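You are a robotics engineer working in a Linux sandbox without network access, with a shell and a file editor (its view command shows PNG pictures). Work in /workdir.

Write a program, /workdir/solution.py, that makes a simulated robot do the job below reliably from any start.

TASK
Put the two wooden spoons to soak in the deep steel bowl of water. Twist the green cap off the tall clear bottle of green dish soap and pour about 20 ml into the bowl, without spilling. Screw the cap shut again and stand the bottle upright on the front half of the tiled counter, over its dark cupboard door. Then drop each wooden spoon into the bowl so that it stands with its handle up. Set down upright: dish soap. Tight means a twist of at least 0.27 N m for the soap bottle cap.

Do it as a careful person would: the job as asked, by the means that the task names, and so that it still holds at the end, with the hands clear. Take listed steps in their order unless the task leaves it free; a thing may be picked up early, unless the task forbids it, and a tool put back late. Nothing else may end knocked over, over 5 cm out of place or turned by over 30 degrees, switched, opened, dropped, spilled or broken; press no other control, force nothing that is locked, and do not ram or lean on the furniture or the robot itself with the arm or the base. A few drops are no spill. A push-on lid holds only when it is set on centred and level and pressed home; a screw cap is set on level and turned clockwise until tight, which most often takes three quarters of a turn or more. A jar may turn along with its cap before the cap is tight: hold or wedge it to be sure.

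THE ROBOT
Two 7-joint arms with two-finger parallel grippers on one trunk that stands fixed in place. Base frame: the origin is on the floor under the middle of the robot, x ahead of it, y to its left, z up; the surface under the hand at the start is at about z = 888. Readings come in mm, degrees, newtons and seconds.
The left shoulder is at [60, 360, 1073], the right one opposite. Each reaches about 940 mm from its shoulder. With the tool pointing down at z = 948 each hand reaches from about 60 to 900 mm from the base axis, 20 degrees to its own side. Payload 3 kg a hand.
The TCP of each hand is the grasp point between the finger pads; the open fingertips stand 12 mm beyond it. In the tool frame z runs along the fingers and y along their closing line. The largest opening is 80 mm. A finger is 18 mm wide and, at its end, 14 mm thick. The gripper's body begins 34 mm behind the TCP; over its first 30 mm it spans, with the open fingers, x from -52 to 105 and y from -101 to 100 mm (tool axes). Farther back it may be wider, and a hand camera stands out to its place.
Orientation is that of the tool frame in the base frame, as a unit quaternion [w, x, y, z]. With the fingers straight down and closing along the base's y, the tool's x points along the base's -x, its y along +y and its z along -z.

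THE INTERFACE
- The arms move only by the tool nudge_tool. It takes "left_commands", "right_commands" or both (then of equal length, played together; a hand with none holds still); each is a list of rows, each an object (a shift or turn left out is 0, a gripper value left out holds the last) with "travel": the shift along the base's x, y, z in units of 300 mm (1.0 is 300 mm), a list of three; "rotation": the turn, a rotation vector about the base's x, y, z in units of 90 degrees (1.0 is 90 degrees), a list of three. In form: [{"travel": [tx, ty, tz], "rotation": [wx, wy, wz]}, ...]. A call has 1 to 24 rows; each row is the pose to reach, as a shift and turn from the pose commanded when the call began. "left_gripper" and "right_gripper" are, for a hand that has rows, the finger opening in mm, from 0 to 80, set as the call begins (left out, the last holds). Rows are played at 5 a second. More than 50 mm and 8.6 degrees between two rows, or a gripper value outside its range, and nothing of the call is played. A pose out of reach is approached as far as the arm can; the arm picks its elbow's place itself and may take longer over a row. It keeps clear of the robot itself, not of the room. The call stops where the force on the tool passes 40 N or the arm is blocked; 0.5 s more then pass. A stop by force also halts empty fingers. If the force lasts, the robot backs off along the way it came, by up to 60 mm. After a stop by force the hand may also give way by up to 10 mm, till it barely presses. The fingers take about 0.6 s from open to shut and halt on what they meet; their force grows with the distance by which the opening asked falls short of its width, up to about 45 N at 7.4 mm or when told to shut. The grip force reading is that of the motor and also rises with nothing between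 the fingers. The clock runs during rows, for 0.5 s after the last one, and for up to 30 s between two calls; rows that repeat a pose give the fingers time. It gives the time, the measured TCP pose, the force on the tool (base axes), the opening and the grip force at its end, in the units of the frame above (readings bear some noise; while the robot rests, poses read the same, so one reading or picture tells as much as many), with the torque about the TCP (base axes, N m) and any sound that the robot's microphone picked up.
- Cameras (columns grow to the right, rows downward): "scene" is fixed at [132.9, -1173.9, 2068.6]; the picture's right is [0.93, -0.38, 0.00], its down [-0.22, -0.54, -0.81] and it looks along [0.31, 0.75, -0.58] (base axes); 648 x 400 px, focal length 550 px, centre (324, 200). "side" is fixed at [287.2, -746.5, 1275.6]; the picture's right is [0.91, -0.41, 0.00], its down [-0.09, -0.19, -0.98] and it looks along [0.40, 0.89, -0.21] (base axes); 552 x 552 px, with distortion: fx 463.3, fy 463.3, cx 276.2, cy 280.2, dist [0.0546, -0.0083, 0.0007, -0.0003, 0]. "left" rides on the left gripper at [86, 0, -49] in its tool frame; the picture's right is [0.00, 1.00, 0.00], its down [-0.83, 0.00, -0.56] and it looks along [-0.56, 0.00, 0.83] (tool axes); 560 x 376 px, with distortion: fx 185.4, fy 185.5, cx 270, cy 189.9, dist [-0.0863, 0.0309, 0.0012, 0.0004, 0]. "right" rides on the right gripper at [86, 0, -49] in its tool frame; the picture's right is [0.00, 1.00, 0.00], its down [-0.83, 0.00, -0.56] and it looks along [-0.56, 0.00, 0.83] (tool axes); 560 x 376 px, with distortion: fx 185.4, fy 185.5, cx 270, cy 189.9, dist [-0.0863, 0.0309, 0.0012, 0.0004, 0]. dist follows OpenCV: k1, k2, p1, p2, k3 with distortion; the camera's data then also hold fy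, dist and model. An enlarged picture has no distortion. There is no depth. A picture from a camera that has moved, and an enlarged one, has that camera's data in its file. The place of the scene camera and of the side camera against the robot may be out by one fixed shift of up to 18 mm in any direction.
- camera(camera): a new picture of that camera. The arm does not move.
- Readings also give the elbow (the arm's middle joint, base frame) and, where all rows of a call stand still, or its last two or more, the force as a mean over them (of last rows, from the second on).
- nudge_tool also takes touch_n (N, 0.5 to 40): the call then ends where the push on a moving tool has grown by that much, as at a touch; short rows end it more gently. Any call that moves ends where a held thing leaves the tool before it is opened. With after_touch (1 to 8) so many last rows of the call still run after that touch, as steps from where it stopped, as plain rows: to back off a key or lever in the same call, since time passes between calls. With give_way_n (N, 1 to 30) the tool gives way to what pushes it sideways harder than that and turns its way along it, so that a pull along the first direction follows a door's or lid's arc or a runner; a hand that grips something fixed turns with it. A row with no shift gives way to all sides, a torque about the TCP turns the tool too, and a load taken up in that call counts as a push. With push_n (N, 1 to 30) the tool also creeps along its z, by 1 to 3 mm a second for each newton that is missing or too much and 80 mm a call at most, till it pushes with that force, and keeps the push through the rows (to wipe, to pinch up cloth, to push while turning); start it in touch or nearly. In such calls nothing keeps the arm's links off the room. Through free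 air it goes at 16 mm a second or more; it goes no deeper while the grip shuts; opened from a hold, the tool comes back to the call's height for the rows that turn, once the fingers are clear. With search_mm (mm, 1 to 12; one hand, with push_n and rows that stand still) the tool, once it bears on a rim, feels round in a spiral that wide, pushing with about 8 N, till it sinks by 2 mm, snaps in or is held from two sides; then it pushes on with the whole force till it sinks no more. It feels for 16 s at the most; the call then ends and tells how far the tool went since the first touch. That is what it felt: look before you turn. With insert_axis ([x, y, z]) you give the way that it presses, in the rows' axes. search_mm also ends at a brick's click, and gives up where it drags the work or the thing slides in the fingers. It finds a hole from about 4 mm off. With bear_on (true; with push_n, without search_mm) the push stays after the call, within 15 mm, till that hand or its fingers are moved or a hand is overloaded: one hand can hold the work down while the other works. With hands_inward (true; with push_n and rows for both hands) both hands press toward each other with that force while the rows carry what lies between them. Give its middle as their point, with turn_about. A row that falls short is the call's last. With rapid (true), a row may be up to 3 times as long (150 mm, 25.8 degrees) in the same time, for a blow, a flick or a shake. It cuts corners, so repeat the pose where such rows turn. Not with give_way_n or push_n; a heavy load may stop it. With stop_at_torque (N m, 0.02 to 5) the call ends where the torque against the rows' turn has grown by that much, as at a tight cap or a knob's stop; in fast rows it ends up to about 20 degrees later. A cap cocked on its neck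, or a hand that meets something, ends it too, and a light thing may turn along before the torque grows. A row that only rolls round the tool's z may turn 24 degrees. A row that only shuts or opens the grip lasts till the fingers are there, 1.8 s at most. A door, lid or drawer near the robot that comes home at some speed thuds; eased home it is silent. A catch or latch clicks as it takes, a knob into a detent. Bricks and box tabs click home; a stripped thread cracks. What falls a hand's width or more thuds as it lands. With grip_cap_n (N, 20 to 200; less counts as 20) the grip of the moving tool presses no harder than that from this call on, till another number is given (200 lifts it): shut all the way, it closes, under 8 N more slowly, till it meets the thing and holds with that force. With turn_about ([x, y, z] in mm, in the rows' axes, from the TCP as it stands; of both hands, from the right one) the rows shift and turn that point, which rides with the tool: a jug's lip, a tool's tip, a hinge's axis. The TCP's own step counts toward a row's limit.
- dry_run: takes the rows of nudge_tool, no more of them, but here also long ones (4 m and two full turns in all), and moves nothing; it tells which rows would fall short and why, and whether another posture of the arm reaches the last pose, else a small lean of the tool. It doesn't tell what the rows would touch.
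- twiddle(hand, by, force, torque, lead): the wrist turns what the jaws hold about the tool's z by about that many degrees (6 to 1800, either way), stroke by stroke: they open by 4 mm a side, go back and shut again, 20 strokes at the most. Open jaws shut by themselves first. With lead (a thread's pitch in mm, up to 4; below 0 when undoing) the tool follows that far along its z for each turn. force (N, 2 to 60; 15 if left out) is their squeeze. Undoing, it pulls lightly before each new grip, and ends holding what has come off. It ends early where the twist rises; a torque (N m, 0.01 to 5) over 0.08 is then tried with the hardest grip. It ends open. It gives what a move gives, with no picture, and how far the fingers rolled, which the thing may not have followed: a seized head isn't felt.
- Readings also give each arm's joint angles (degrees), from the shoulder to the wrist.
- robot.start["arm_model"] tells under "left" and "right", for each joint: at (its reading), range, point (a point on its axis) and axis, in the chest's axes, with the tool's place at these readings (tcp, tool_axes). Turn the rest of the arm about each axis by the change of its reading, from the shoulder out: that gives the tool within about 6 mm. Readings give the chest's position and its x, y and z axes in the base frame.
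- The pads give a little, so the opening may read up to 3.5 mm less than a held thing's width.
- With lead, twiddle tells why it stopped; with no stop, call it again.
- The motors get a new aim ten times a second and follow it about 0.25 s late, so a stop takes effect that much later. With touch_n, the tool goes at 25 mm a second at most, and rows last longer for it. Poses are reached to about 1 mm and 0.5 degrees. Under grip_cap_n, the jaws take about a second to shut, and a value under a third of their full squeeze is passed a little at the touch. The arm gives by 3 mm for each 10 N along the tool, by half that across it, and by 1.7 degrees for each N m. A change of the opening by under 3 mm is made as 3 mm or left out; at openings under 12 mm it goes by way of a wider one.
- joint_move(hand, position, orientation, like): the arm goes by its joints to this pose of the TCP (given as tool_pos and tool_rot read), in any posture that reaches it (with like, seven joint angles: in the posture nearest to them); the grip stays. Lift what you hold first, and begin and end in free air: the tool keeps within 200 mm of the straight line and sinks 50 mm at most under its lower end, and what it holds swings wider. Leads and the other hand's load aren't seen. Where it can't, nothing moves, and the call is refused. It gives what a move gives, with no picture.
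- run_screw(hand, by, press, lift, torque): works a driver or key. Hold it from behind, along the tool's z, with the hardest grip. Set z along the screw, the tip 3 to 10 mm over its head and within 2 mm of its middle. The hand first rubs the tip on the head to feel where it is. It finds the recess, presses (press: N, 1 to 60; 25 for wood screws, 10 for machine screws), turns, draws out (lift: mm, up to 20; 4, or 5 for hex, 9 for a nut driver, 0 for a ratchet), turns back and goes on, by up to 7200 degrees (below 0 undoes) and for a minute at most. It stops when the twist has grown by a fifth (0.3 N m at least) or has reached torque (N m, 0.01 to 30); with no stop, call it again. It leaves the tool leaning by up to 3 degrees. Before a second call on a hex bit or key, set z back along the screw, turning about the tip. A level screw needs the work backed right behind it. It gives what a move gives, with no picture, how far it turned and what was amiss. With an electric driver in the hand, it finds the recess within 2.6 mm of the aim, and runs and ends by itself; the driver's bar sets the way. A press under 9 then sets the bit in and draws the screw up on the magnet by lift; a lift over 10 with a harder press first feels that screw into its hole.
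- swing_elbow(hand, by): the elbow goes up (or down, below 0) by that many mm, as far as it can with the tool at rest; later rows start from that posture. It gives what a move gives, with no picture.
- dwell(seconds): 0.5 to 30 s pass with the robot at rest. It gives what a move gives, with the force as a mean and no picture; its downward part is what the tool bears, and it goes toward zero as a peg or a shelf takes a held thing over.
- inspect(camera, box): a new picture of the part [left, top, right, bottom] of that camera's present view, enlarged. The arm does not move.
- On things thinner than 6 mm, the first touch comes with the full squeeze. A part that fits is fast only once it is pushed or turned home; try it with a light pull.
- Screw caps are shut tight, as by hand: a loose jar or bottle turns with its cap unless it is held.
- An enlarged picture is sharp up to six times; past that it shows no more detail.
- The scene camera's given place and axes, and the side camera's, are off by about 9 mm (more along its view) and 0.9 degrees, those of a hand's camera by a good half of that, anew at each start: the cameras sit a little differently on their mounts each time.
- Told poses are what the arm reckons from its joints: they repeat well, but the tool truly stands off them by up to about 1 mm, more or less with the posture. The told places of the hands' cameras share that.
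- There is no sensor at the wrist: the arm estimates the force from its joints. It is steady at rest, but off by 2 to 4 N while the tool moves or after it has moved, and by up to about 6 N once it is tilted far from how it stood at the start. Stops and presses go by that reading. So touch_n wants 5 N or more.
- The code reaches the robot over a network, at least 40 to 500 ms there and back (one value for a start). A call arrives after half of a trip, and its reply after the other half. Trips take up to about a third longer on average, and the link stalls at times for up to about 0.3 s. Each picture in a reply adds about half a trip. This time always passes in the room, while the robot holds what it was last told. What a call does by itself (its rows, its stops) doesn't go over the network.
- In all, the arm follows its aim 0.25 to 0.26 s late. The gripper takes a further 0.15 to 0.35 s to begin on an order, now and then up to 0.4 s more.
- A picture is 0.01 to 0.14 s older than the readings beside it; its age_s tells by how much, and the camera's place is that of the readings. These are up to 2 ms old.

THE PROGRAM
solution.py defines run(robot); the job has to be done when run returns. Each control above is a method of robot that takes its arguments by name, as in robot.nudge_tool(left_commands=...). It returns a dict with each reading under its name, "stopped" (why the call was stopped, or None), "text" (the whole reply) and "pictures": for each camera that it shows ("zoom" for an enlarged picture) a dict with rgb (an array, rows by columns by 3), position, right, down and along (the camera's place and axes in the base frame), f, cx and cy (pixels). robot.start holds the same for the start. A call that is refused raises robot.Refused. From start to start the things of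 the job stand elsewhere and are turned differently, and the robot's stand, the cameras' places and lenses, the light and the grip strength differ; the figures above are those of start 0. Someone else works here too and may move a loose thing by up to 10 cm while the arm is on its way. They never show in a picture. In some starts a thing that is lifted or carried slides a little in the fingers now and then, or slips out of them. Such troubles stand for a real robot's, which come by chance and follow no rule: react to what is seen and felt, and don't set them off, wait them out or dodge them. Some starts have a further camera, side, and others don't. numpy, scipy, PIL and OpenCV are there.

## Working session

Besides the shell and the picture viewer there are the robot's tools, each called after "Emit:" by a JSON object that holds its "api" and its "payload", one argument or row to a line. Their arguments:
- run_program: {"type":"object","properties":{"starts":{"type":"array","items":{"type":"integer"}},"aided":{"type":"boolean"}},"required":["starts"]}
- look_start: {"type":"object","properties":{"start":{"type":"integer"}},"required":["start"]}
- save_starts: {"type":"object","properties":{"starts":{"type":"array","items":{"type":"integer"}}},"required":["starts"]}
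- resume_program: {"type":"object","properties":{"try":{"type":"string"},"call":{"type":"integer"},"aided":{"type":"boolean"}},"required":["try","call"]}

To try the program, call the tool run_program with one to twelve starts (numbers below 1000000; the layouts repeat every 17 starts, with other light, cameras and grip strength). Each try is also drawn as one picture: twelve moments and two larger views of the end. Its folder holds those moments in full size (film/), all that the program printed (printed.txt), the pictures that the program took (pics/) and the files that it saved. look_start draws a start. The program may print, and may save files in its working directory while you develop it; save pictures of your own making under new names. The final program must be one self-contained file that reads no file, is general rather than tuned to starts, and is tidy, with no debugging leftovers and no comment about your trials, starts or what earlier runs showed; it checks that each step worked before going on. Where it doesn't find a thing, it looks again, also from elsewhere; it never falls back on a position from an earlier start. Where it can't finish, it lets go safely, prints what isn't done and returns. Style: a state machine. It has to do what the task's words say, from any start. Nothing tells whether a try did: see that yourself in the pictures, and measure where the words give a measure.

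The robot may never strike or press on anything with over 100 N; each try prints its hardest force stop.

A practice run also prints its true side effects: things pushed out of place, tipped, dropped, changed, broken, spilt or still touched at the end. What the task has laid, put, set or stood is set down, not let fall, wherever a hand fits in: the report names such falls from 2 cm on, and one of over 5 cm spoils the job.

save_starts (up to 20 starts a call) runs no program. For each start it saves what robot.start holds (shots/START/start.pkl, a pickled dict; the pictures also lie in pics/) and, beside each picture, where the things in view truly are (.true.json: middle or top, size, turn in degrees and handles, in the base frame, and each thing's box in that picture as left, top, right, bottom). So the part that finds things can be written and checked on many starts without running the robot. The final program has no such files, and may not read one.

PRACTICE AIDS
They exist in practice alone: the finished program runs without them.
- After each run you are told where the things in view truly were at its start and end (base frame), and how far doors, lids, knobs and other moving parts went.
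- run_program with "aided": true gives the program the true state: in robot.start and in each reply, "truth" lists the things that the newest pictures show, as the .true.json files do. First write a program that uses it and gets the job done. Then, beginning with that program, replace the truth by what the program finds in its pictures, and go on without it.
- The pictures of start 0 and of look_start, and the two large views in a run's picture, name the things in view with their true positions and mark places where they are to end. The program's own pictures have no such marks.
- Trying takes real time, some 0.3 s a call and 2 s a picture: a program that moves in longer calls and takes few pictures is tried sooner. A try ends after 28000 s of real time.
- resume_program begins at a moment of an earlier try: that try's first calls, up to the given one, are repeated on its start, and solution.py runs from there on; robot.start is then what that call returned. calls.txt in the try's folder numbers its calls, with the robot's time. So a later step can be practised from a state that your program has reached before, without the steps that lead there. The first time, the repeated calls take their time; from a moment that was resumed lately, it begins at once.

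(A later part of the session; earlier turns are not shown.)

View /workdir/v/a.png

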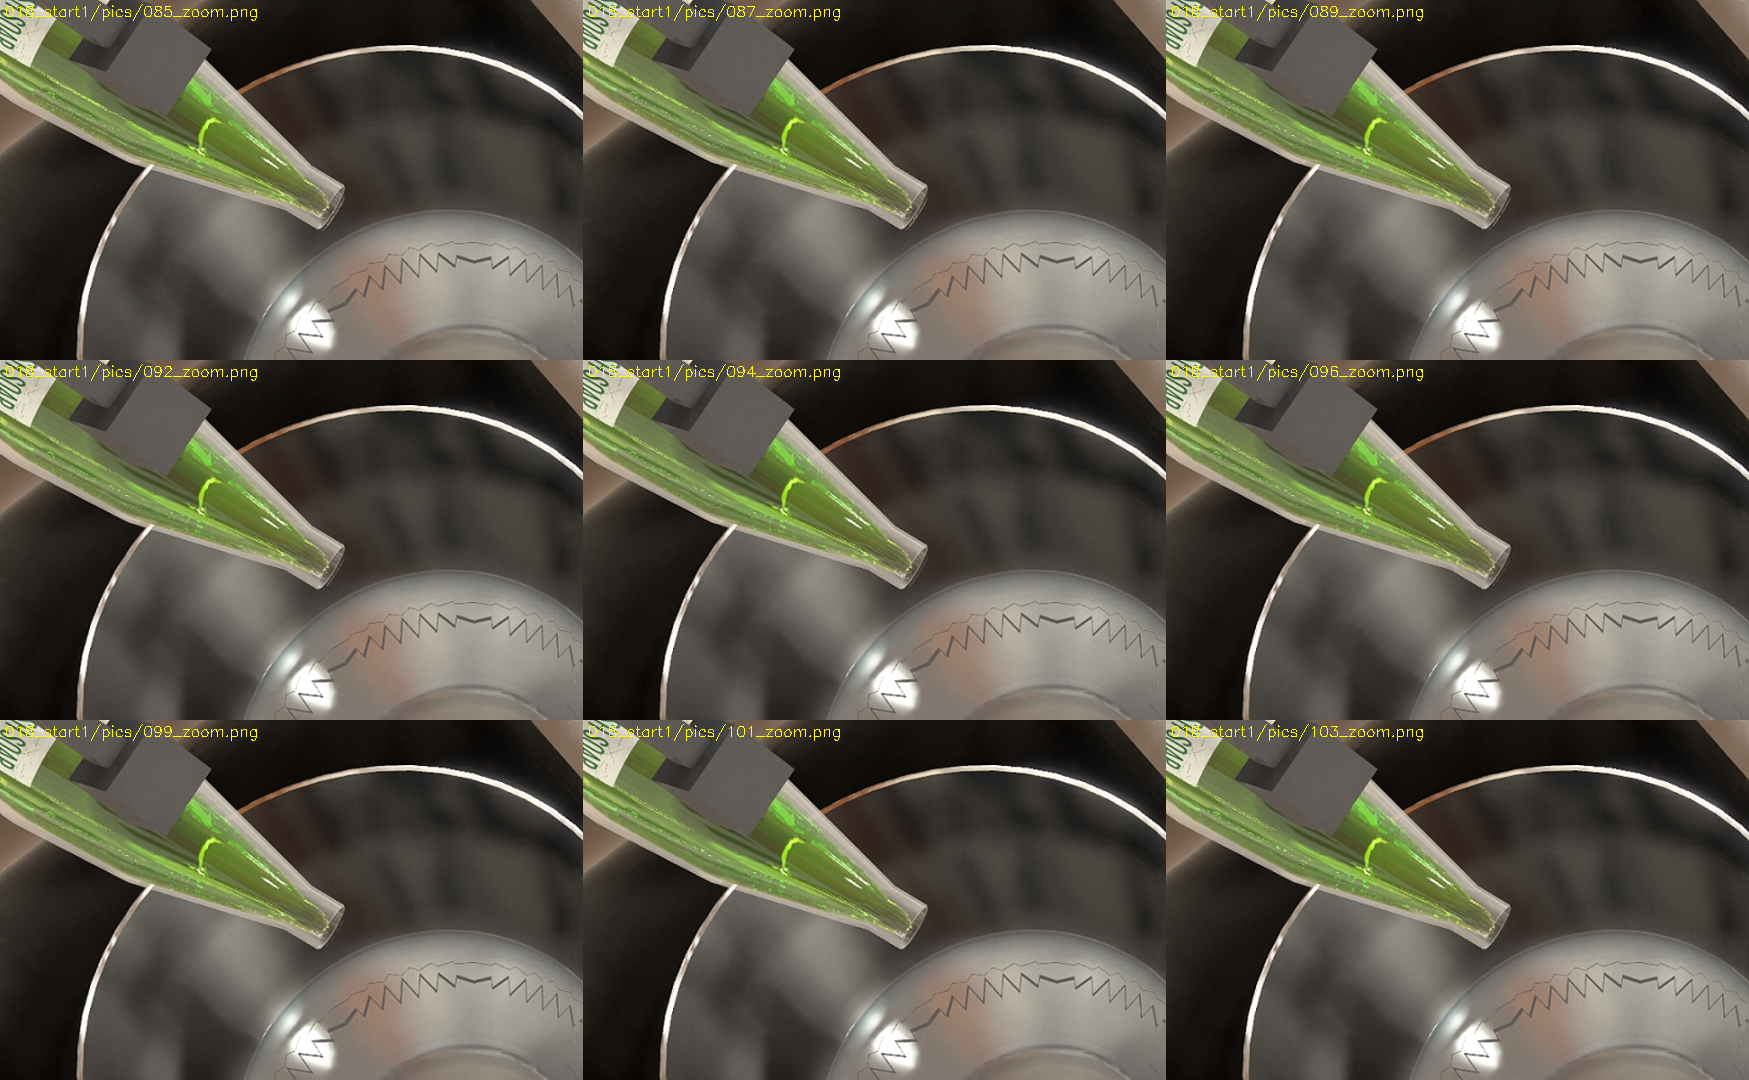

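```bash
cd /workdir; ls; wc -l dev/*.py; cat build.sh resume.sh lg.sh; cat dev/a_base.py dev/b_rig.py dev/c_view.py
```

```text
build.sh
dev
lg.sh
mont.py
pics
resume.sh
runs
shots
solution.py
start0
truth.py
v
   95 dev/a_base.py
   63 dev/b_rig.py
  107 dev/c_view.py
   57 dev/d_room.py
   76 dev/dbg.py
  106 dev/e_spoons.py
  190 dev/f_things.py
   24 dev/fake.py
  181 dev/g_plan.py
  116 dev/h_ways.py
   43 dev/i_ways.py
  344 dev/j_job.py
   23 dev/load.py
   11 dev/t1.py
   10 dev/t2.py
    9 dev/t3.py
    8 dev/t4.py
   16 dev/t5.py
 1479 total
cd /workdir; if [ "$1" = final ]; then cat dev/[a-z]_*.py > solution.py; else cat dev/[a-z]_*.py dev/dbg.py $1 > solution.py; fi; python3 -c "import ast;ast.parse(open('solution.py').read())"; wc -l solution.py
# sh resume.sh runs/DIR/state_NNN.pkl [extra.py]: builds a solution that goes on from a saved job state
cd /workdir; python3 - $1 $2 <<'P'
import sys,base64,zlib
d=base64.b64encode(zlib.compress(open(sys.argv[1],'rb').read())).decode()
open('/tmp/res.py','w').write(f'''
import base64,zlib
_D=zlib.decompress(base64.b64decode("{d}"))
def run(robot):
    state,job=_load(_D,robot); job.work_through(state)
'''+(open(sys.argv[2]).read() if len(sys.argv)>2 else ''))
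P
sh build.sh /tmp/res.py
# compact log: sh lg.sh RUN [from-pattern]
cd /workdir; sed -e 's/ q \[[^]]*\]//' -e 's/[a-z]* joints allow[^|]*|//' -e 's/the force on the tool changed by as much.*/TOUCH/' -e 's/  */ /g' runs/$1*/log.txt | grep -v '^[0-9]* v[0-9]' | sed -n "/${2:-.}/,\$p" | cut -c1-${3:-200}
import cv2
import numpy as np
from scipy import ndimage, optimize, spatial
from scipy.spatial.transform import Rotation

# Lengths are in mm, angles in degrees, volumes in ml; places are in the base frame.
# A pose is [x, y, z, yaw, lean]: fingers down and the camera facing yaw, swung toward yaw by lean.
UP = np.array([0.0, 0.0, 1.0])
HANDS = ("left", "right")
CAMERA_AT = np.array([86.0, 0.0, -49.0])    # a hand camera's place in its tool frame


class Trouble(Exception):
    """A step did not work."""


# ---------------------------------------------------------------- geometry

def turn(vector):
    return Rotation.from_rotvec(np.radians(vector)).as_matrix()


def turn_of(matrix):
    return np.degrees(Rotation.from_matrix(matrix).as_rotvec())


def vector(*parts):
    return np.stack(np.broadcast_arrays(*parts), -1).astype(float)


def heading(azimuth):
    return vector(np.cos(np.radians(azimuth)), np.sin(np.radians(azimuth)), 0)


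def azimuth_of(way):
    return np.degrees(np.arctan2(way[..., 1], way[..., 0]))


def wrap(angle, period=360.0):
    return (angle + period / 2) % period - period / 2


def norm(way):
    return np.linalg.norm(way, axis=-1)


def at_height(point, z):
    return vector(point[..., 0], point[..., 1], z)


def pose_at(point, yaw=0.0, lean=0.0):
    return vector(*np.moveaxis(np.asarray(point), -1, 0), yaw, lean)


def moved(pose, shift):
    return pose_at(pose[..., :3] + shift, pose[..., 3], pose[..., 4])


def axes_of(pose):
    """The tool's x, y and z axes, as the columns of a matrix."""
    ahead, lean = heading(pose[..., 3]), np.radians(pose[..., 4:])
    return np.stack([-np.cos(lean) * ahead - np.sin(lean) * UP, np.cross(UP, ahead),
                     np.sin(lean) * ahead - np.cos(lean) * UP], -1)


def carrying(point, target, yaw, lean):
    """The pose that brings a point of the tool frame to the target."""
    pose = pose_at(target, yaw, lean)
    return moved(pose, -(axes_of(pose) @ np.asarray(point, float)[..., None])[..., 0])


def between(a, b, step, swing):
    """Poses along the straight way from pose a (left out) to pose b."""
    change = b - a
    count = np.max(np.maximum(norm(change[..., :3]) / step, norm(change[..., 3:]) / swing))
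    return [a + change * share for share in np.linspace(0, 1, max(int(np.ceil(count)), 1) + 1)[1:]]


def choices(*options):
    """Every combination of the options, as one flat array for each."""
    return [values.ravel() for values in np.meshgrid(*options, indexing="ij")]


def grid(rectangle, cell):
    return np.meshgrid(*(np.arange(low, high, cell) for low, high in rectangle), indexing="ij")


def corners(centre, reach):
    return centre + vector(*choices((-1, 1), (-1, 1), (-1, 1))) * reach


def polish(cost, guess, steps):
    """The nearest minimum of cost."""
    simplex = np.array(guess) + np.eye(len(guess) + 1, len(guess)) * steps
    return optimize.minimize(cost, guess, method="Nelder-Mead", options={"initial_simplex": simplex, "xatol": 0.02})


# ---------------------------------------------------------------- the robot

class Rig:
    """The robot's controls in terms of poses."""

    def __init__(self, robot):
        self.robot, self.now = robot, robot.start
        self.yaw = dict.fromkeys(HANDS, 0.0)

    def call(self, name, **args):
        reply = getattr(self.robot, name)(**args)
        if "left_tool_pos" in reply:
            self.now = reply
        return reply

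    def tool(self, hand):
        w, x, y, z = self.now[hand + "_tool_rot"]
        return np.array(self.now[hand + "_tool_pos"], float), Rotation.from_quat([x, y, z, w]).as_matrix()

    def pose(self, hand):
        point, axes = self.tool(hand)
        yaw = self.yaw[hand] + wrap(azimuth_of(axes[:, 1]) - 90 - self.yaw[hand])
        return pose_at(point, yaw, np.degrees(np.arctan2(axes[:, 2] @ heading(yaw), -axes[2, 2])))

    def joints(self, hand):
        return np.array(self.now[hand + "_joint angles"], float)

    def width(self, hand):
        return self.now[hand + "_grip_width"]

    def move(self, hand, *poses, step=40.0, swing=8.0, **options):
        """Go through the poses in straight lines. Returns why the hand stopped early, or None."""
        poses = [self.pose(hand), *poses]
        way = [pose for a, b in zip(poses, poses[1:]) for pose in between(a, b, step, swing)] + poses[-1:]
        while way:
            point, axes = self.tool(hand)
            part, way = way[:20], way[20:]
            rows = [{"travel": ((pose[:3] - point) / 300).tolist(),
                     "rotation": (turn_of(axes_of(pose) @ axes.T) / 90).tolist()} for pose in part]
            stopped = self.call("nudge_tool", **{hand + "_commands": rows}, **options)["stopped"]
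            self.yaw[hand] = part[-1][3]
            if stopped:
                return stopped
        return None

    def reach(self, hand, *poses, **options):
        """A move that has to arrive."""
        stopped = self.move(hand, *poses, **options)
        if stopped or norm(self.pose(hand)[:3] - poses[-1][:3]) > 8:
            raise Trouble(f"the {hand} hand did not arrive ({stopped or 'out of reach'})")

    def shift(self, hand, by, **options):
        return self.move(hand, moved(self.pose(hand), by), **options)

    def grip(self, hand, width):
        rows = [{"travel": [0, 0, 0]}] * 3
        self.call("nudge_tool", **{hand + "_commands": rows, hand + "_gripper": float(width)})
        return self.width(hand)

    def wait(self, seconds):
        self.call("dwell", seconds=float(seconds))


# ---------------------------------------------------------------- pictures

class View:
    """A picture with its camera model."""

    def __init__(self, picture, shift=0.0, tiles=np.zeros(3)):
        self.rgb, self.tiles = np.asarray(picture["rgb"]), tiles
        self.size = np.array(self.rgb.shape[1::-1])
        self.eye = np.array(picture["position"], float) + shift
        self.axes = np.array([picture["right"], picture["down"], picture["along"]], float)
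        self.lens = np.array([[picture["f"], 0, picture["cx"]],
                              [0, picture.get("fy", picture["f"]), picture["cy"]], [0, 0, 1]], float)
        self.dist = np.array(picture.get("dist", np.zeros(5)), float)

    def project(self, points):
        local = (np.asarray(points, float) - self.eye) @ self.axes.T
        flat = np.clip(local[..., :2] / np.maximum(local[..., 2:], 1e-3), -6, 6)
        x, y = flat[..., 0], flat[..., 1]
        k1, k2, p1, p2, k3 = self.dist
        r2 = x * x + y * y
        gain = 1 + r2 * (k1 + r2 * (k2 + r2 * k3))
        bent = np.stack([x * gain + 2 * p1 * x * y + p2 * (r2 + 2 * x * x),
                         y * gain + 2 * p2 * x * y + p1 * (r2 + 2 * y * y)], -1)
        return bent * self.lens.diagonal()[:2] + self.lens[:2, 2]

    def sample(self, points, image):
        """The image at a grid of points, and which of them the picture holds."""
        pixels = self.project(points).astype(np.float32)
        seen = ((pixels >= 0) & (pixels <= self.size - 1)).all(-1)
        return cv2.remap(image.astype(np.float32), pixels[..., 0], pixels[..., 1], cv2.INTER_LINEAR,
                         borderMode=cv2.BORDER_REPLICATE), seen

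    def colours(self):
        """Logarithms of the red, green and blue values, counted from those of the tiles."""
        return np.log(cv2.GaussianBlur(self.rgb.astype(np.float32), (0, 0), 0.8) + 5) - self.tiles


class Eyes:
    """The two hand cameras, with their true mounts and the tiles' colour in each."""

    def __init__(self, rig):
        self.rig = rig
        self.mount = {hand: np.zeros(3) for hand in HANDS}
        self.tiles = {hand: np.zeros(3) for hand in HANDS}
        self.lens = {hand: View(rig.now["pictures"][hand]) for hand in HANDS}
        self.facing = {hand: self.lens[hand].axes @ rig.tool(hand)[1] for hand in HANDS}

    def view(self, hand, picture):
        return View(picture, self.rig.tool(hand)[1] @ self.mount[hand], self.tiles[hand])

    def whole(self, hand):
        return self.view(hand, self.rig.call("camera", camera=hand)["pictures"][hand])

    def zoom(self, hand, points):
        """An enlarged picture that holds the points."""
        lens, (point, axes) = self.lens[hand], self.rig.tool(hand)
        lens.eye, lens.axes = point + axes @ (CAMERA_AT + self.mount[hand]), self.facing[hand] @ axes.T
        pixels = lens.project(points)
        low = np.clip(pixels.min(0), 0, lens.size - 20)
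        high = np.clip(pixels.max(0), low + 20, lens.size)
        box = [int(edge) for edge in (*low, *high)]
        return self.view(hand, self.rig.call("inspect", camera=hand, box=box)["pictures"]["zoom"])

    def calibrate(self, hand):
        """Find the camera's mount by a look at the fingers. Returns whether that worked."""
        self.mount[hand] = np.zeros(3)
        point, axes = self.rig.tool(hand)
        box = point + corners(np.array([9, 0, 4]), [0, 30, 28]) @ axes.T
        self.rig.grip(hand, 0)
        self.rig.wait(0.5)
        shut = self.zoom(hand, box)
        self.rig.grip(hand, 80)
        self.rig.wait(0.5)
        self.mount[hand], match = find_mount(shut, self.zoom(hand, box), (point, axes))
        return match > 0.45


def find_mount(shut, opened, tool):
    """How far a hand camera sits from its told place (tool axes), by the outline of the shut fingers."""
    face, tip, pad, back, length, cell = 9.0, 12.0, 8.1, 12.8, 15.2, 0.2
    z, y = grid(((-30, 36), (-34, 34)), cell)
    plane = tool[0] + vector(face, y, z) @ tool[1].T
    slopes = [np.gradient(cv2.GaussianBlur(view.sample(plane, view.colours()[..., 1])[0], (0, 0), 1.5))
              for view in (shut, opened)]
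    across, ends, sides = (np.tanh(slope / 0.1) for slope in (
        slopes[0][1], abs(slopes[0][0]) - abs(slopes[1][0]), abs(slopes[0][1]) - abs(slopes[1][1])))
    best = (-np.inf,)
    for scale in np.arange(0.78, 1.3, 0.005):
        dz, dy = (axis / scale for axis in grid(((-22, 2), (-18, 18)), cell))
        beside = (dz < -1) & (dz > 1 - length)

        def line(offset):
            return np.maximum(0, 1 - abs(offset) * scale / cell)

        marks = ((across, line(abs(dy) - pad) * np.sign(dy) * beside),
                 (sides, line(abs(dy) - back) * beside),
                 (ends, line(dz) * (abs(dy) < back)))
        match = sum(cv2.matchTemplate(image, (mark / abs(mark).sum()).astype(np.float32), cv2.TM_CCORR)
                    for image, mark in marks)
        i, j = np.unravel_index(np.argmax(match), match.shape)
        if match[i, j] > best[0]:
            best = (match[i, j], scale, y[i, j] + 18, z[i, j] + 22)
    match, scale, y_tip, z_tip = best
    seen = np.array([face, y_tip, z_tip]) - CAMERA_AT
    return np.array([face, 0, tip]) - seen / scale - CAMERA_AT, float(match) / 3
```

```bash
cd /workdir; cat dev/j_job.py dev/dbg.py
```

```text
# ---------------------------------------------------------------- the job

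DOSE = 20.0
CAP_WIDTH, WAIST_WIDTH, PITCH = 30.4, 38.6, 3.3
CAP_YAW = -45.0    # the left hand's yaw over the bottle
KEPT, KEPT_SLOPE = 48.5, 5.2    # the soap that stays in the bottle at a tilt of 100 degrees; how much less per degree
POUR_TIME, POUR_SHARE = 10.0, 0.57    # in this many seconds, this share of the rest runs out


class Job:
    """Each state is a method that returns the name of the next one, or raises Trouble."""

    def __init__(self, robot):
        self.start, self.rig = robot.start, Rig(robot)
        self.eyes = Eyes(self.rig)
        self.counter = self.planner = self.bowl = self.foot = self.work = None
        self.spoons = []

    # ------------------------------------------------------------ moving and looking about

    def travel(self, hand, pose, load=NO_LOAD, ignore=(), **options):
        ways = self.planner.ways(hand)
        ways.note(load=load[None])
        route(ways, pose, load="load", ignore=ignore)
        if not len(ways):
            raise Trouble(f"no free way for the {hand} hand")
        way = ways.first()
        self.rig.reach(hand, way["up"], way["over"], way["end"], **options)

    def park(self, hand):
        x = min(330, self.counter.origin[0] - 130)
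        self.travel(hand, pose_at([x, 400 if hand == "left" else -450, 1300]))

    def lookout(self, hand):
        return pose_at(self.counter.place(-60, -90 if hand == "left" else -400, 350))

    def look_over(self, hand, *areas):
        """Enlarged pictures of parts of the counter."""
        return [self.eyes.zoom(hand, self.counter.place(*choices(*area))) for area in areas]

    def look_for_bowl(self):
        view = self.eyes.zoom("right", corners(self.counter.place(*np.mean(SINK, 1), 20), [150, 170, 0]))
        bowl, match = find_bowl(view, self.counter)
        if match < 0.4:
            raise Trouble("the bowl is not to be seen")
        self.bowl = bowl
        self.planner.put("bowl", (bowl.centre + 15 * UP, 100, RIM_RADIUS + 5))

    def look_for_spoons(self, count):
        views = self.look_over("left", ((-150, 130), (-260, 170)), ((100, 415), (-340, 130)))
        views += self.look_over("right", ((-150, 60), (-645, -160)), ((50, 415), (-645, -120)))
        self.spoons = find_spoons(views, self.counter, count)
        self.planner.put("flat spoons", *[(at_height(point, TOP + 16), 16, 12) for spoon in self.spoons
                                          for point in spoon.at(np.linspace(20, SPOON, 12))])

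    def note_bottle(self, foot):
        self.foot = foot
        self.planner.put("bottle", (foot + 215 * UP, 215, 40), (foot + 280 * UP, 70, 22))

    def get_bearings(self):
        counter, match = find_counter(View(self.start["pictures"]["right"]))
        if match < 0.6:
            raise Trouble("the counter is not to be seen")
        self.counter, self.planner = counter, Planner(self.rig, self.start, counter)
        for hand in ("right", "left"):
            self.travel(hand, self.lookout(hand))
            if not self.eyes.calibrate(hand):
                raise Trouble(f"the {hand} camera does not show its fingers")
        counter, match = find_counter(self.eyes.whole("right"))
        if match > 0.6:
            self.counter = self.planner.counter = counter
        return "survey"

    def survey(self):
        views = []
        for hand in ("right", "left"):
            self.travel(hand, self.lookout(hand))
            views.append(self.eyes.whole(hand))
            views[-1].tiles = self.eyes.tiles[hand] = tile_colour(views[-1], self.counter)
        foot = find_foot(views, self.counter.origin, 220)
        if foot is None:
            raise Trouble("the soap bottle is not to be seen")
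        self.note_bottle(foot)
        self.look_for_bowl()
        self.look_for_spoons(2)
        self.work = plan_work(self.planner, self.bowl, self.spoons)
        return "place_bottle"

    # ------------------------------------------------------------ the bottle

    def look_at_cap(self, yaw=CAP_YAW):
        """Hover over the cap, following it if it has been moved, and note where the bottle stands."""
        for _ in range(4):
            self.travel("left", pose_at(self.foot + (CAP_GRIP + 75) * UP, yaw), ignore=("bottle",))
            view = self.eyes.zoom("left", corners(self.foot + CAP_GRIP * UP, [34, 34, 10]))
            foot, match = find_cap(view, self.foot, 20)
            if match > 0.6 and norm(foot - self.foot) < 12:
                self.note_bottle(foot)
                return view
            if match <= 0.6:
                foot, match = find_cap(self.eyes.whole("left"), self.foot, 130)
            if match < 0.25:
                break
            self.note_bottle(foot)
        raise Trouble("the cap is not to be seen")

    def look_at_bottle(self):
        """Note where the bottle stands. Returns the azimuth that its label faces away from."""
        top = self.look_at_cap()
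        yaw, match = find_yaw(self.eyes.zoom("left", corners(self.foot + 10 * UP, [58, 58, 10])), self.foot)
        if match < 0.4:
            raise Trouble("the bottle's foot is not to be seen")
        return find_front(top, self.foot, yaw)

    def take_cap(self):
        pose = pose_at(self.foot + CAP_GRIP * UP, self.rig.pose("left")[3])
        self.rig.reach("left", moved(pose, 30 * UP), left_gripper=70.0, step=15)
        if self.rig.move("left", pose, touch_n=8) or abs(self.rig.grip("left", 0) - CAP_WIDTH) > 2.5:
            raise Trouble("the fingers missed the cap")

    def leave_cap(self):
        self.rig.grip("left", 70)
        self.rig.shift("left", 70 * UP)

    def carry_bottle(self, place, twist):
        """Lift the shut bottle by its cap, and set it down at a place, turned by twist."""
        rig, ways = self.rig, carry_ways(self.planner, self.foot, place, twist)
        if not len(ways):
            raise Trouble("the left hand can't carry the bottle")
        way = ways.first()
        if abs(way["grip"][3] - rig.pose("left")[3]) > 3:
            self.look_at_cap(way["grip"][3])
        self.take_cap()
        start = rig.pose("left")
        path = np.linspace(self.foot, place, 12)
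        spoons = [spoon.at(np.linspace(0, SPOON, 30)) for spoon in self.spoons]
        lift = 28 if spoons and spatial.distance.cdist(path, np.concatenate(spoons)).min() < 70 else 12
        end = pose_at(place + CAP_GRIP * UP, start[3] + twist)
        rig.reach("left", moved(start, lift * UP), step=8)
        rig.reach("left", moved(end, lift * UP), step=15, swing=7)
        rig.move("left", moved(end, -1 * UP), step=3, touch_n=6)
        self.note_bottle(place)
        self.leave_cap()

    def place_bottle(self):
        place, azimuth = self.work
        for _ in range(5):
            twist = wrap(azimuth - self.look_at_bottle())
            if norm(self.foot - place) < 10 and abs(twist) < 5:
                self.work = (self.foot, azimuth - twist)
                return "hold_bottle"
            self.carry_bottle(place, twist)
        raise Trouble("the bottle does not stay where it is put")

    def grip_waist(self):
        if abs(self.rig.grip("right", 0) - WAIST_WIDTH) > 3:
            raise Trouble("the fingers missed the bottle's waist")

    def hold_bottle(self):
        rig, (place, azimuth) = self.rig, self.work
        ways = self.planner.ways("right")
        hold_ways(ways, place[None], [azimuth])
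        if not len(ways):
            raise Trouble("the right hand can't reach the bottle")
        way = ways.first()
        rig.reach("right", way["high"], way["before"], right_gripper=80.0)
        self.look_at_cap()
        if norm(self.foot - place) > 5:
            raise Trouble("the bottle has been moved")
        self.hold = way["hold"]
        rig.reach("right", self.hold, step=15)
        self.grip_waist()
        return "open_bottle"

    def label_view(self):
        point, axes = self.rig.tool("right")
        return self.eyes.zoom("right", point + Label.points(8.0, 8.0).reshape(-1, 3) @ axes.T), (point, axes)

    def unscrew(self):
        """Take the gripped cap off, and note where it sits when its thread begins to take."""
        rig = self.rig
        for _ in range(3):
            if "come off" in rig.call("twiddle", hand="left", by=-720, force=45, torque=1.0, lead=-PITCH)["text"]:
                seat, (point, axes) = rig.pose("left"), rig.tool("right")
                self.neck, self.seat_yaw = (at_height(seat, TOP + CAP_GRIP + PITCH) - point) @ axes, seat[3]
                self.label = Label(*self.label_view())
                if not rig.shift("left", 20 * UP, touch_n=9):
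                    return
                rig.move("left", seat)
        raise Trouble("the cap does not come off")

    def open_bottle(self):
        rig = self.rig
        self.look_at_cap()
        self.take_cap()
        self.unscrew()
        ways = gauge_ways(self.planner, *self.work, ignore=("bottle",))
        if not len(ways):
            raise Trouble("the left hand can't get to where it sees the soap")
        self.gauge = ways.first()
        rig.reach("left", self.gauge["above"], self.gauge["aside"], self.gauge["gauge"], step=30)
        if abs(rig.width("left") - CAP_WIDTH) > 2.5:
            raise Trouble("the cap is not in the hand")
        self.full = self.left = self.read_level()
        self.bias = 0.0
        return "pour"

    def read_level(self):
        foot, azimuth = self.work
        volume, misfit = find_soap(self.eyes.zoom("left", corners(foot + 12 * UP, [52, 52, 22])), foot, azimuth)
        if misfit > 1.0:
            raise Trouble("the soap's level can't be read")
        return volume

    def gripped(self, pose, most=20.0):
        """The right hand's pose that holds the bottle as this pose would if it had not slipped."""
        return carrying(self.label.slide * [1, 0, 1], pose[:3], pose[3], pose[4] - np.clip(self.label.pivot, -most, most))

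    def bring(self, *poses, **options):
        """Carry the open bottle through the poses, and make up for any slip at the last."""
        for _ in range(3):
            self.rig.reach("right", *map(self.gripped, poses), **options)
            poses, pivot = poses[-1:], self.label.pivot
            if not self.label.follow(*self.label_view()):
                raise Trouble("the bottle's label is not to be seen")
            if abs(self.label.pivot - pivot) < 0.5:
                return

    def set_bottle_down(self):
        rig = self.rig
        self.bring(moved(self.hold, 18 * UP), step=15)
        rig.move("right", self.gripped(moved(self.hold, -1 * UP), 6), touch_n=6, step=4)
        self.label.follow(*self.label_view())
        if abs(self.label.pivot) > 1.2 or norm(self.label.slide) > 1.8:
            rig.grip("right", 50)
            rig.reach("right", self.hold, step=3, swing=2)
            self.grip_waist()
            self.label.slide, self.label.pivot = np.zeros(3), 0.0
            self.label.follow(*self.label_view())

    def pour(self):
        rig, ways = self.rig, self.planner.ways("right")
        pour_ways(ways, self.bowl)
        ways.rank(-abs(ways["aim"] - 90) / 100, 1)
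        if not len(ways):
            raise Trouble("the bottle can't be brought over the bowl")
        way, before = ways.first(), self.left
        wanted = 0.85 * (DOSE - self.full + before)
        tilt = 100 + self.bias + (KEPT - before + wanted / POUR_SHARE) / KEPT_SLOPE
        self.bring(way["lifted"], way["away"], way["near"], step=30, swing=6)
        self.bring(way["ready"], pour_pose(way["lip"], way["yaw"], min(92, tilt - 8)), step=30, swing=6)
        self.bring(pour_pose(way["lip"], way["yaw"], tilt - 5), swing=3)
        begun = rig.now["clock"]
        self.bring(pour_pose(way["lip"], way["yaw"], tilt), swing=3)
        print("tilt", tilt, rig.pose("right")[4] + 90 + self.label.pivot, "spent", rig.now["clock"] - begun)
        rig.wait(max(POUR_TIME + begun - rig.now["clock"], 0.5))
        rig.reach("right", *map(self.gripped, [way[name] for name in ("level", "ready", "near", "away", "lifted")]),
                  step=30, swing=6)
        self.set_bottle_down()
        self.left = self.read_level()
        print("poured", self.full, before, self.left, "wanted", wanted)
        return "pour" if self.full - self.left < DOSE - 1.5 else "close_bottle"

    def seat_cap(self):
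        """Lower the held cap onto the neck, trying round the expected place until it sinks to its thread."""
        rig, (point, axes) = self.rig, self.rig.tool("right")
        seat = pose_at(point + axes @ (turn([0, -self.label.pivot, 0]) @ self.neck + self.label.slide * [1, 0, 1]), self.seat_yaw)
        seat[2] = TOP + CAP_GRIP + PITCH
        for shift in (np.zeros(3), *RING[::12] * 3.3, *RING[3::6] * 6.2):
            rig.reach("left", moved(seat, shift + 16 * UP), step=15)
            rig.move("left", moved(seat, shift - 4 * UP), touch_n=6, step=4)
            if -3 < rig.pose("left")[2] - seat[2] < 4:
                return
            rig.shift("left", (seat[2] + 16 - rig.pose("left")[2]) * UP, step=8)
        raise Trouble("the cap does not find the neck")

    def close_bottle(self):
        rig = self.rig
        rig.reach("left", self.gauge["aside"], self.gauge["above"], step=30)
        self.seat_cap()
        reply = rig.call("twiddle", hand="left", by=720, force=45, torque=0.6, lead=PITCH)
        if "torque asked" not in reply["text"] or reply["fingers rolled"] < 150:
            raise Trouble("the cap did not run home")
        self.leave_cap()
        return "stand_bottle"

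    def stand_bottle(self):
        rig = self.rig
        rig.grip("right", 80)
        rig.reach("right", moved(self.hold, -100 * heading(self.work[1])), step=20)
        self.look_at_cap()
        return "choose_spoon"

    # ------------------------------------------------------------ the spoons

    def choose_spoon(self):
        for hand in ("right", "left"):
            self.travel(hand, self.lookout(hand))
        self.look_for_bowl()
        self.look_for_spoons(2)
        for hand in HANDS:
            self.park(hand)
        self.spoon, self.hand = min(self.spoons, key=lambda spoon: spoon.at(SPOON / 2)[0]), "right"
        return "take_spoon"

    def take_spoon(self):
        rig, hand = self.rig, self.hand
        ways = self.planner.ways(hand)
        grip_ways(ways, self.spoon, (225, 250, 275), (-15, 0, 12, 24, 36))
        soak_ways(ways, self.bowl)
        ways.rank(0, 1)
        way = self.way = ways.first()
        rig.reach(hand, way["up"], way["over"], way["end"], **{hand + "_gripper": 45.0})
        view = self.eyes.zoom(hand, corners(self.spoon.at(SPOON - 30), [85, 85, 0]))
        spoon, match = find_handle(view, self.counter, self.spoon)
        grip = moved(way["grip"], spoon.tip - self.spoon.tip)
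        rig.reach(hand, moved(grip, 22 * UP), step=25)
        rig.move(hand, grip, touch_n=6, step=5)
        rig.grip(hand, 0)
        rig.reach(hand, way["lifted"], way["raised"], step=25)
        return "soak_spoon"

    def soak_spoon(self):
        rig, hand, way = self.rig, self.hand, self.way
        rig.reach(hand, way["above"], step=30, swing=7)
        rig.reach(hand, moved(way["soak"], 30 * UP), step=20)
        rig.move(hand, way["soak"], touch_n=6, step=6)
        self.eyes.whole(hand)
        rig.grip(hand, 50)
        self.eyes.whole(hand)
        rig.reach(hand, way["clear"], step=12)
        self.eyes.whole(hand)
        for hand in ("right", "left"):
            self.travel(hand, self.lookout(hand))
            self.eyes.zoom(hand, corners(self.bowl.centre, [160, 160, 60]))
        return None


def run(robot):
    job, state = Job(robot), "get_bearings"
    while state:
        state = getattr(job, state)()


import pickle,time,sys,json,types
np.set_printoptions(precision=1,suppress=True,linewidth=200)
def _log(*a):
    with open('log.txt','a') as f: print(*a,file=f)
_print=print
def print(*a,**k):
    _print(*a,**k)
    if 'file' not in k: _log('PRINT',*map(_fmt,a))
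def _fmt(x):
    if isinstance(x,(tuple,list)): return '('+', '.join(_fmt(y) for y in x)+')'
    if isinstance(x,(float,np.floating)): return '%.2f'%x
    if isinstance(x,Spoon): return 'Spoon%s az %.1f m %.2f'%(x.at(149.5),azimuth_of(x.way),x.match)
    if isinstance(x,Bowl): return 'Bowl%s%s'%(x.centre,turn_of(x.axes)[:2])
    if isinstance(x,Counter): return 'Counter%s %.1f'%(x.origin,x.yaw)
    return str(x)
class _P(pickle.Pickler):
    def reducer_override(s,o):
        if type(o).__name__ in ('Job','Rig','Eyes','View','Planner','Arm','Counter','Bowl','Spoon','Label'):
            d=dict(o.__dict__); d.pop('robot',None)
            if 'rgb' in d: d['rgb']=None
            for k in ('now','start'):
                if k in d: d[k]={a:b for a,b in d[k].items() if a!='pictures'}
            return (types.SimpleNamespace,(),dict(d,_cls=type(o).__name__))
        return NotImplemented
def _save(job,name,f):
    with open(f,'wb') as h: _P(h).dump((name,job))
def _revive(o,seen):
    if id(o) in seen: return seen[id(o)]
    if isinstance(o,types.SimpleNamespace):
        c=globals()[o._cls]; r=seen[id(o)]=c.__new__(c); r.__dict__={k:_revive(v,seen) for k,v in o.__dict__.items()}; return r
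    if isinstance(o,dict): return {k:_revive(v,seen) for k,v in o.items()}
    if isinstance(o,(list,tuple)): return type(o)(_revive(v,seen) for v in o)
    return o
def _load(data,robot=None):
    name,job=_revive(pickle.loads(data),{})
    if robot: job.rig.robot,job.rig.now=robot,robot.start
    return name,job
def _hook():
    n=[0,0]; call=Rig.call; view=Eyes.view
    def call2(self,name,**a):
        n[0]+=1; r=call(self,name,**a)
        if name not in ('camera','inspect'):
            h=a.get('hand') or ('left' if 'left_commands' in a else 'right')
            txt=' | '.join(l for l in r['text'].split('\n') if not l.startswith(('left_','right_','chest','clock')))
            _log(n[0],'t%.0f'%r['clock'],name[:5],h[0],{k:v for k,v in a.items() if 'commands' not in k and k!='hand'} or '',self.pose(h),'F',np.array(r[h+'_ft_force']),'w',r[h+'_grip_width'],'q',np.round(r[h+'_joint angles']).astype(int).tolist(),txt if r['stopped'] or name=='twiddle' or len(txt)>75 else '')
        if 'truth' in r and name in ('camera','inspect'): _log('   truth',[(t['name'][-6:],t['centre'],t.get('yaw'),t.get('tilt')) for t in r['truth'] if 'centre' in t and t['name'] in ('dish soap bottle','soap bottle cap','wooden spoon')])
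        return r
    def view2(self,hand,pic):
        v=view(self,hand,pic); f=sys._getframe(2)
        while f.f_code.co_name.startswith('<'): f=f.f_back
        name='v%03d_%s_%s'%(n[0],hand[0],f.f_code.co_name); pickle.dump((v.__dict__,self.rig.pose(hand),{k:x for k,x in self.rig.now.items() if k not in('pictures','arm_model')}),open(name+'.pkl','wb')); _log(n[0],name)
        return v
    Rig.call=call2; Eyes.view=view2
    def wrapf(name):
        f=globals()[name]
        def g(*a,**k):
            t=time.time(); r=f(*a,**k); _log('   ',name,_fmt(r),'%.1fs'%(time.time()-t)); return r
        globals()[name]=g
    for name in list(globals()):
        if name.startswith(('find_','plan_')): wrapf(name)
    fo=Label.follow
    def follow(self,*a):
        t=time.time(); r=fo(self,*a); _log('    label',_fmt((self.slide,self.pivot,self.match)),'%.1fs'%(time.time()-t)); return r
    Label.follow=follow
    def wraps(name):
        f=getattr(Job,name)
        def g(self,*a,**k):
            _log('=====',name,n[0])
            _save(self,name,'state_%03d.pkl'%n[0])
            return f(self,*a,**k)
        setattr(Job,name,g)
    for name in ('survey','place_bottle','hold_bottle','open_bottle','pour','close_bottle','stand_bottle','choose_spoon','take_spoon','soak_spoon','shift_spoon','drag_spoon','check'):
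        if hasattr(Job,name): wraps(name)
if 'NOHOOK' not in globals(): _hook()
```

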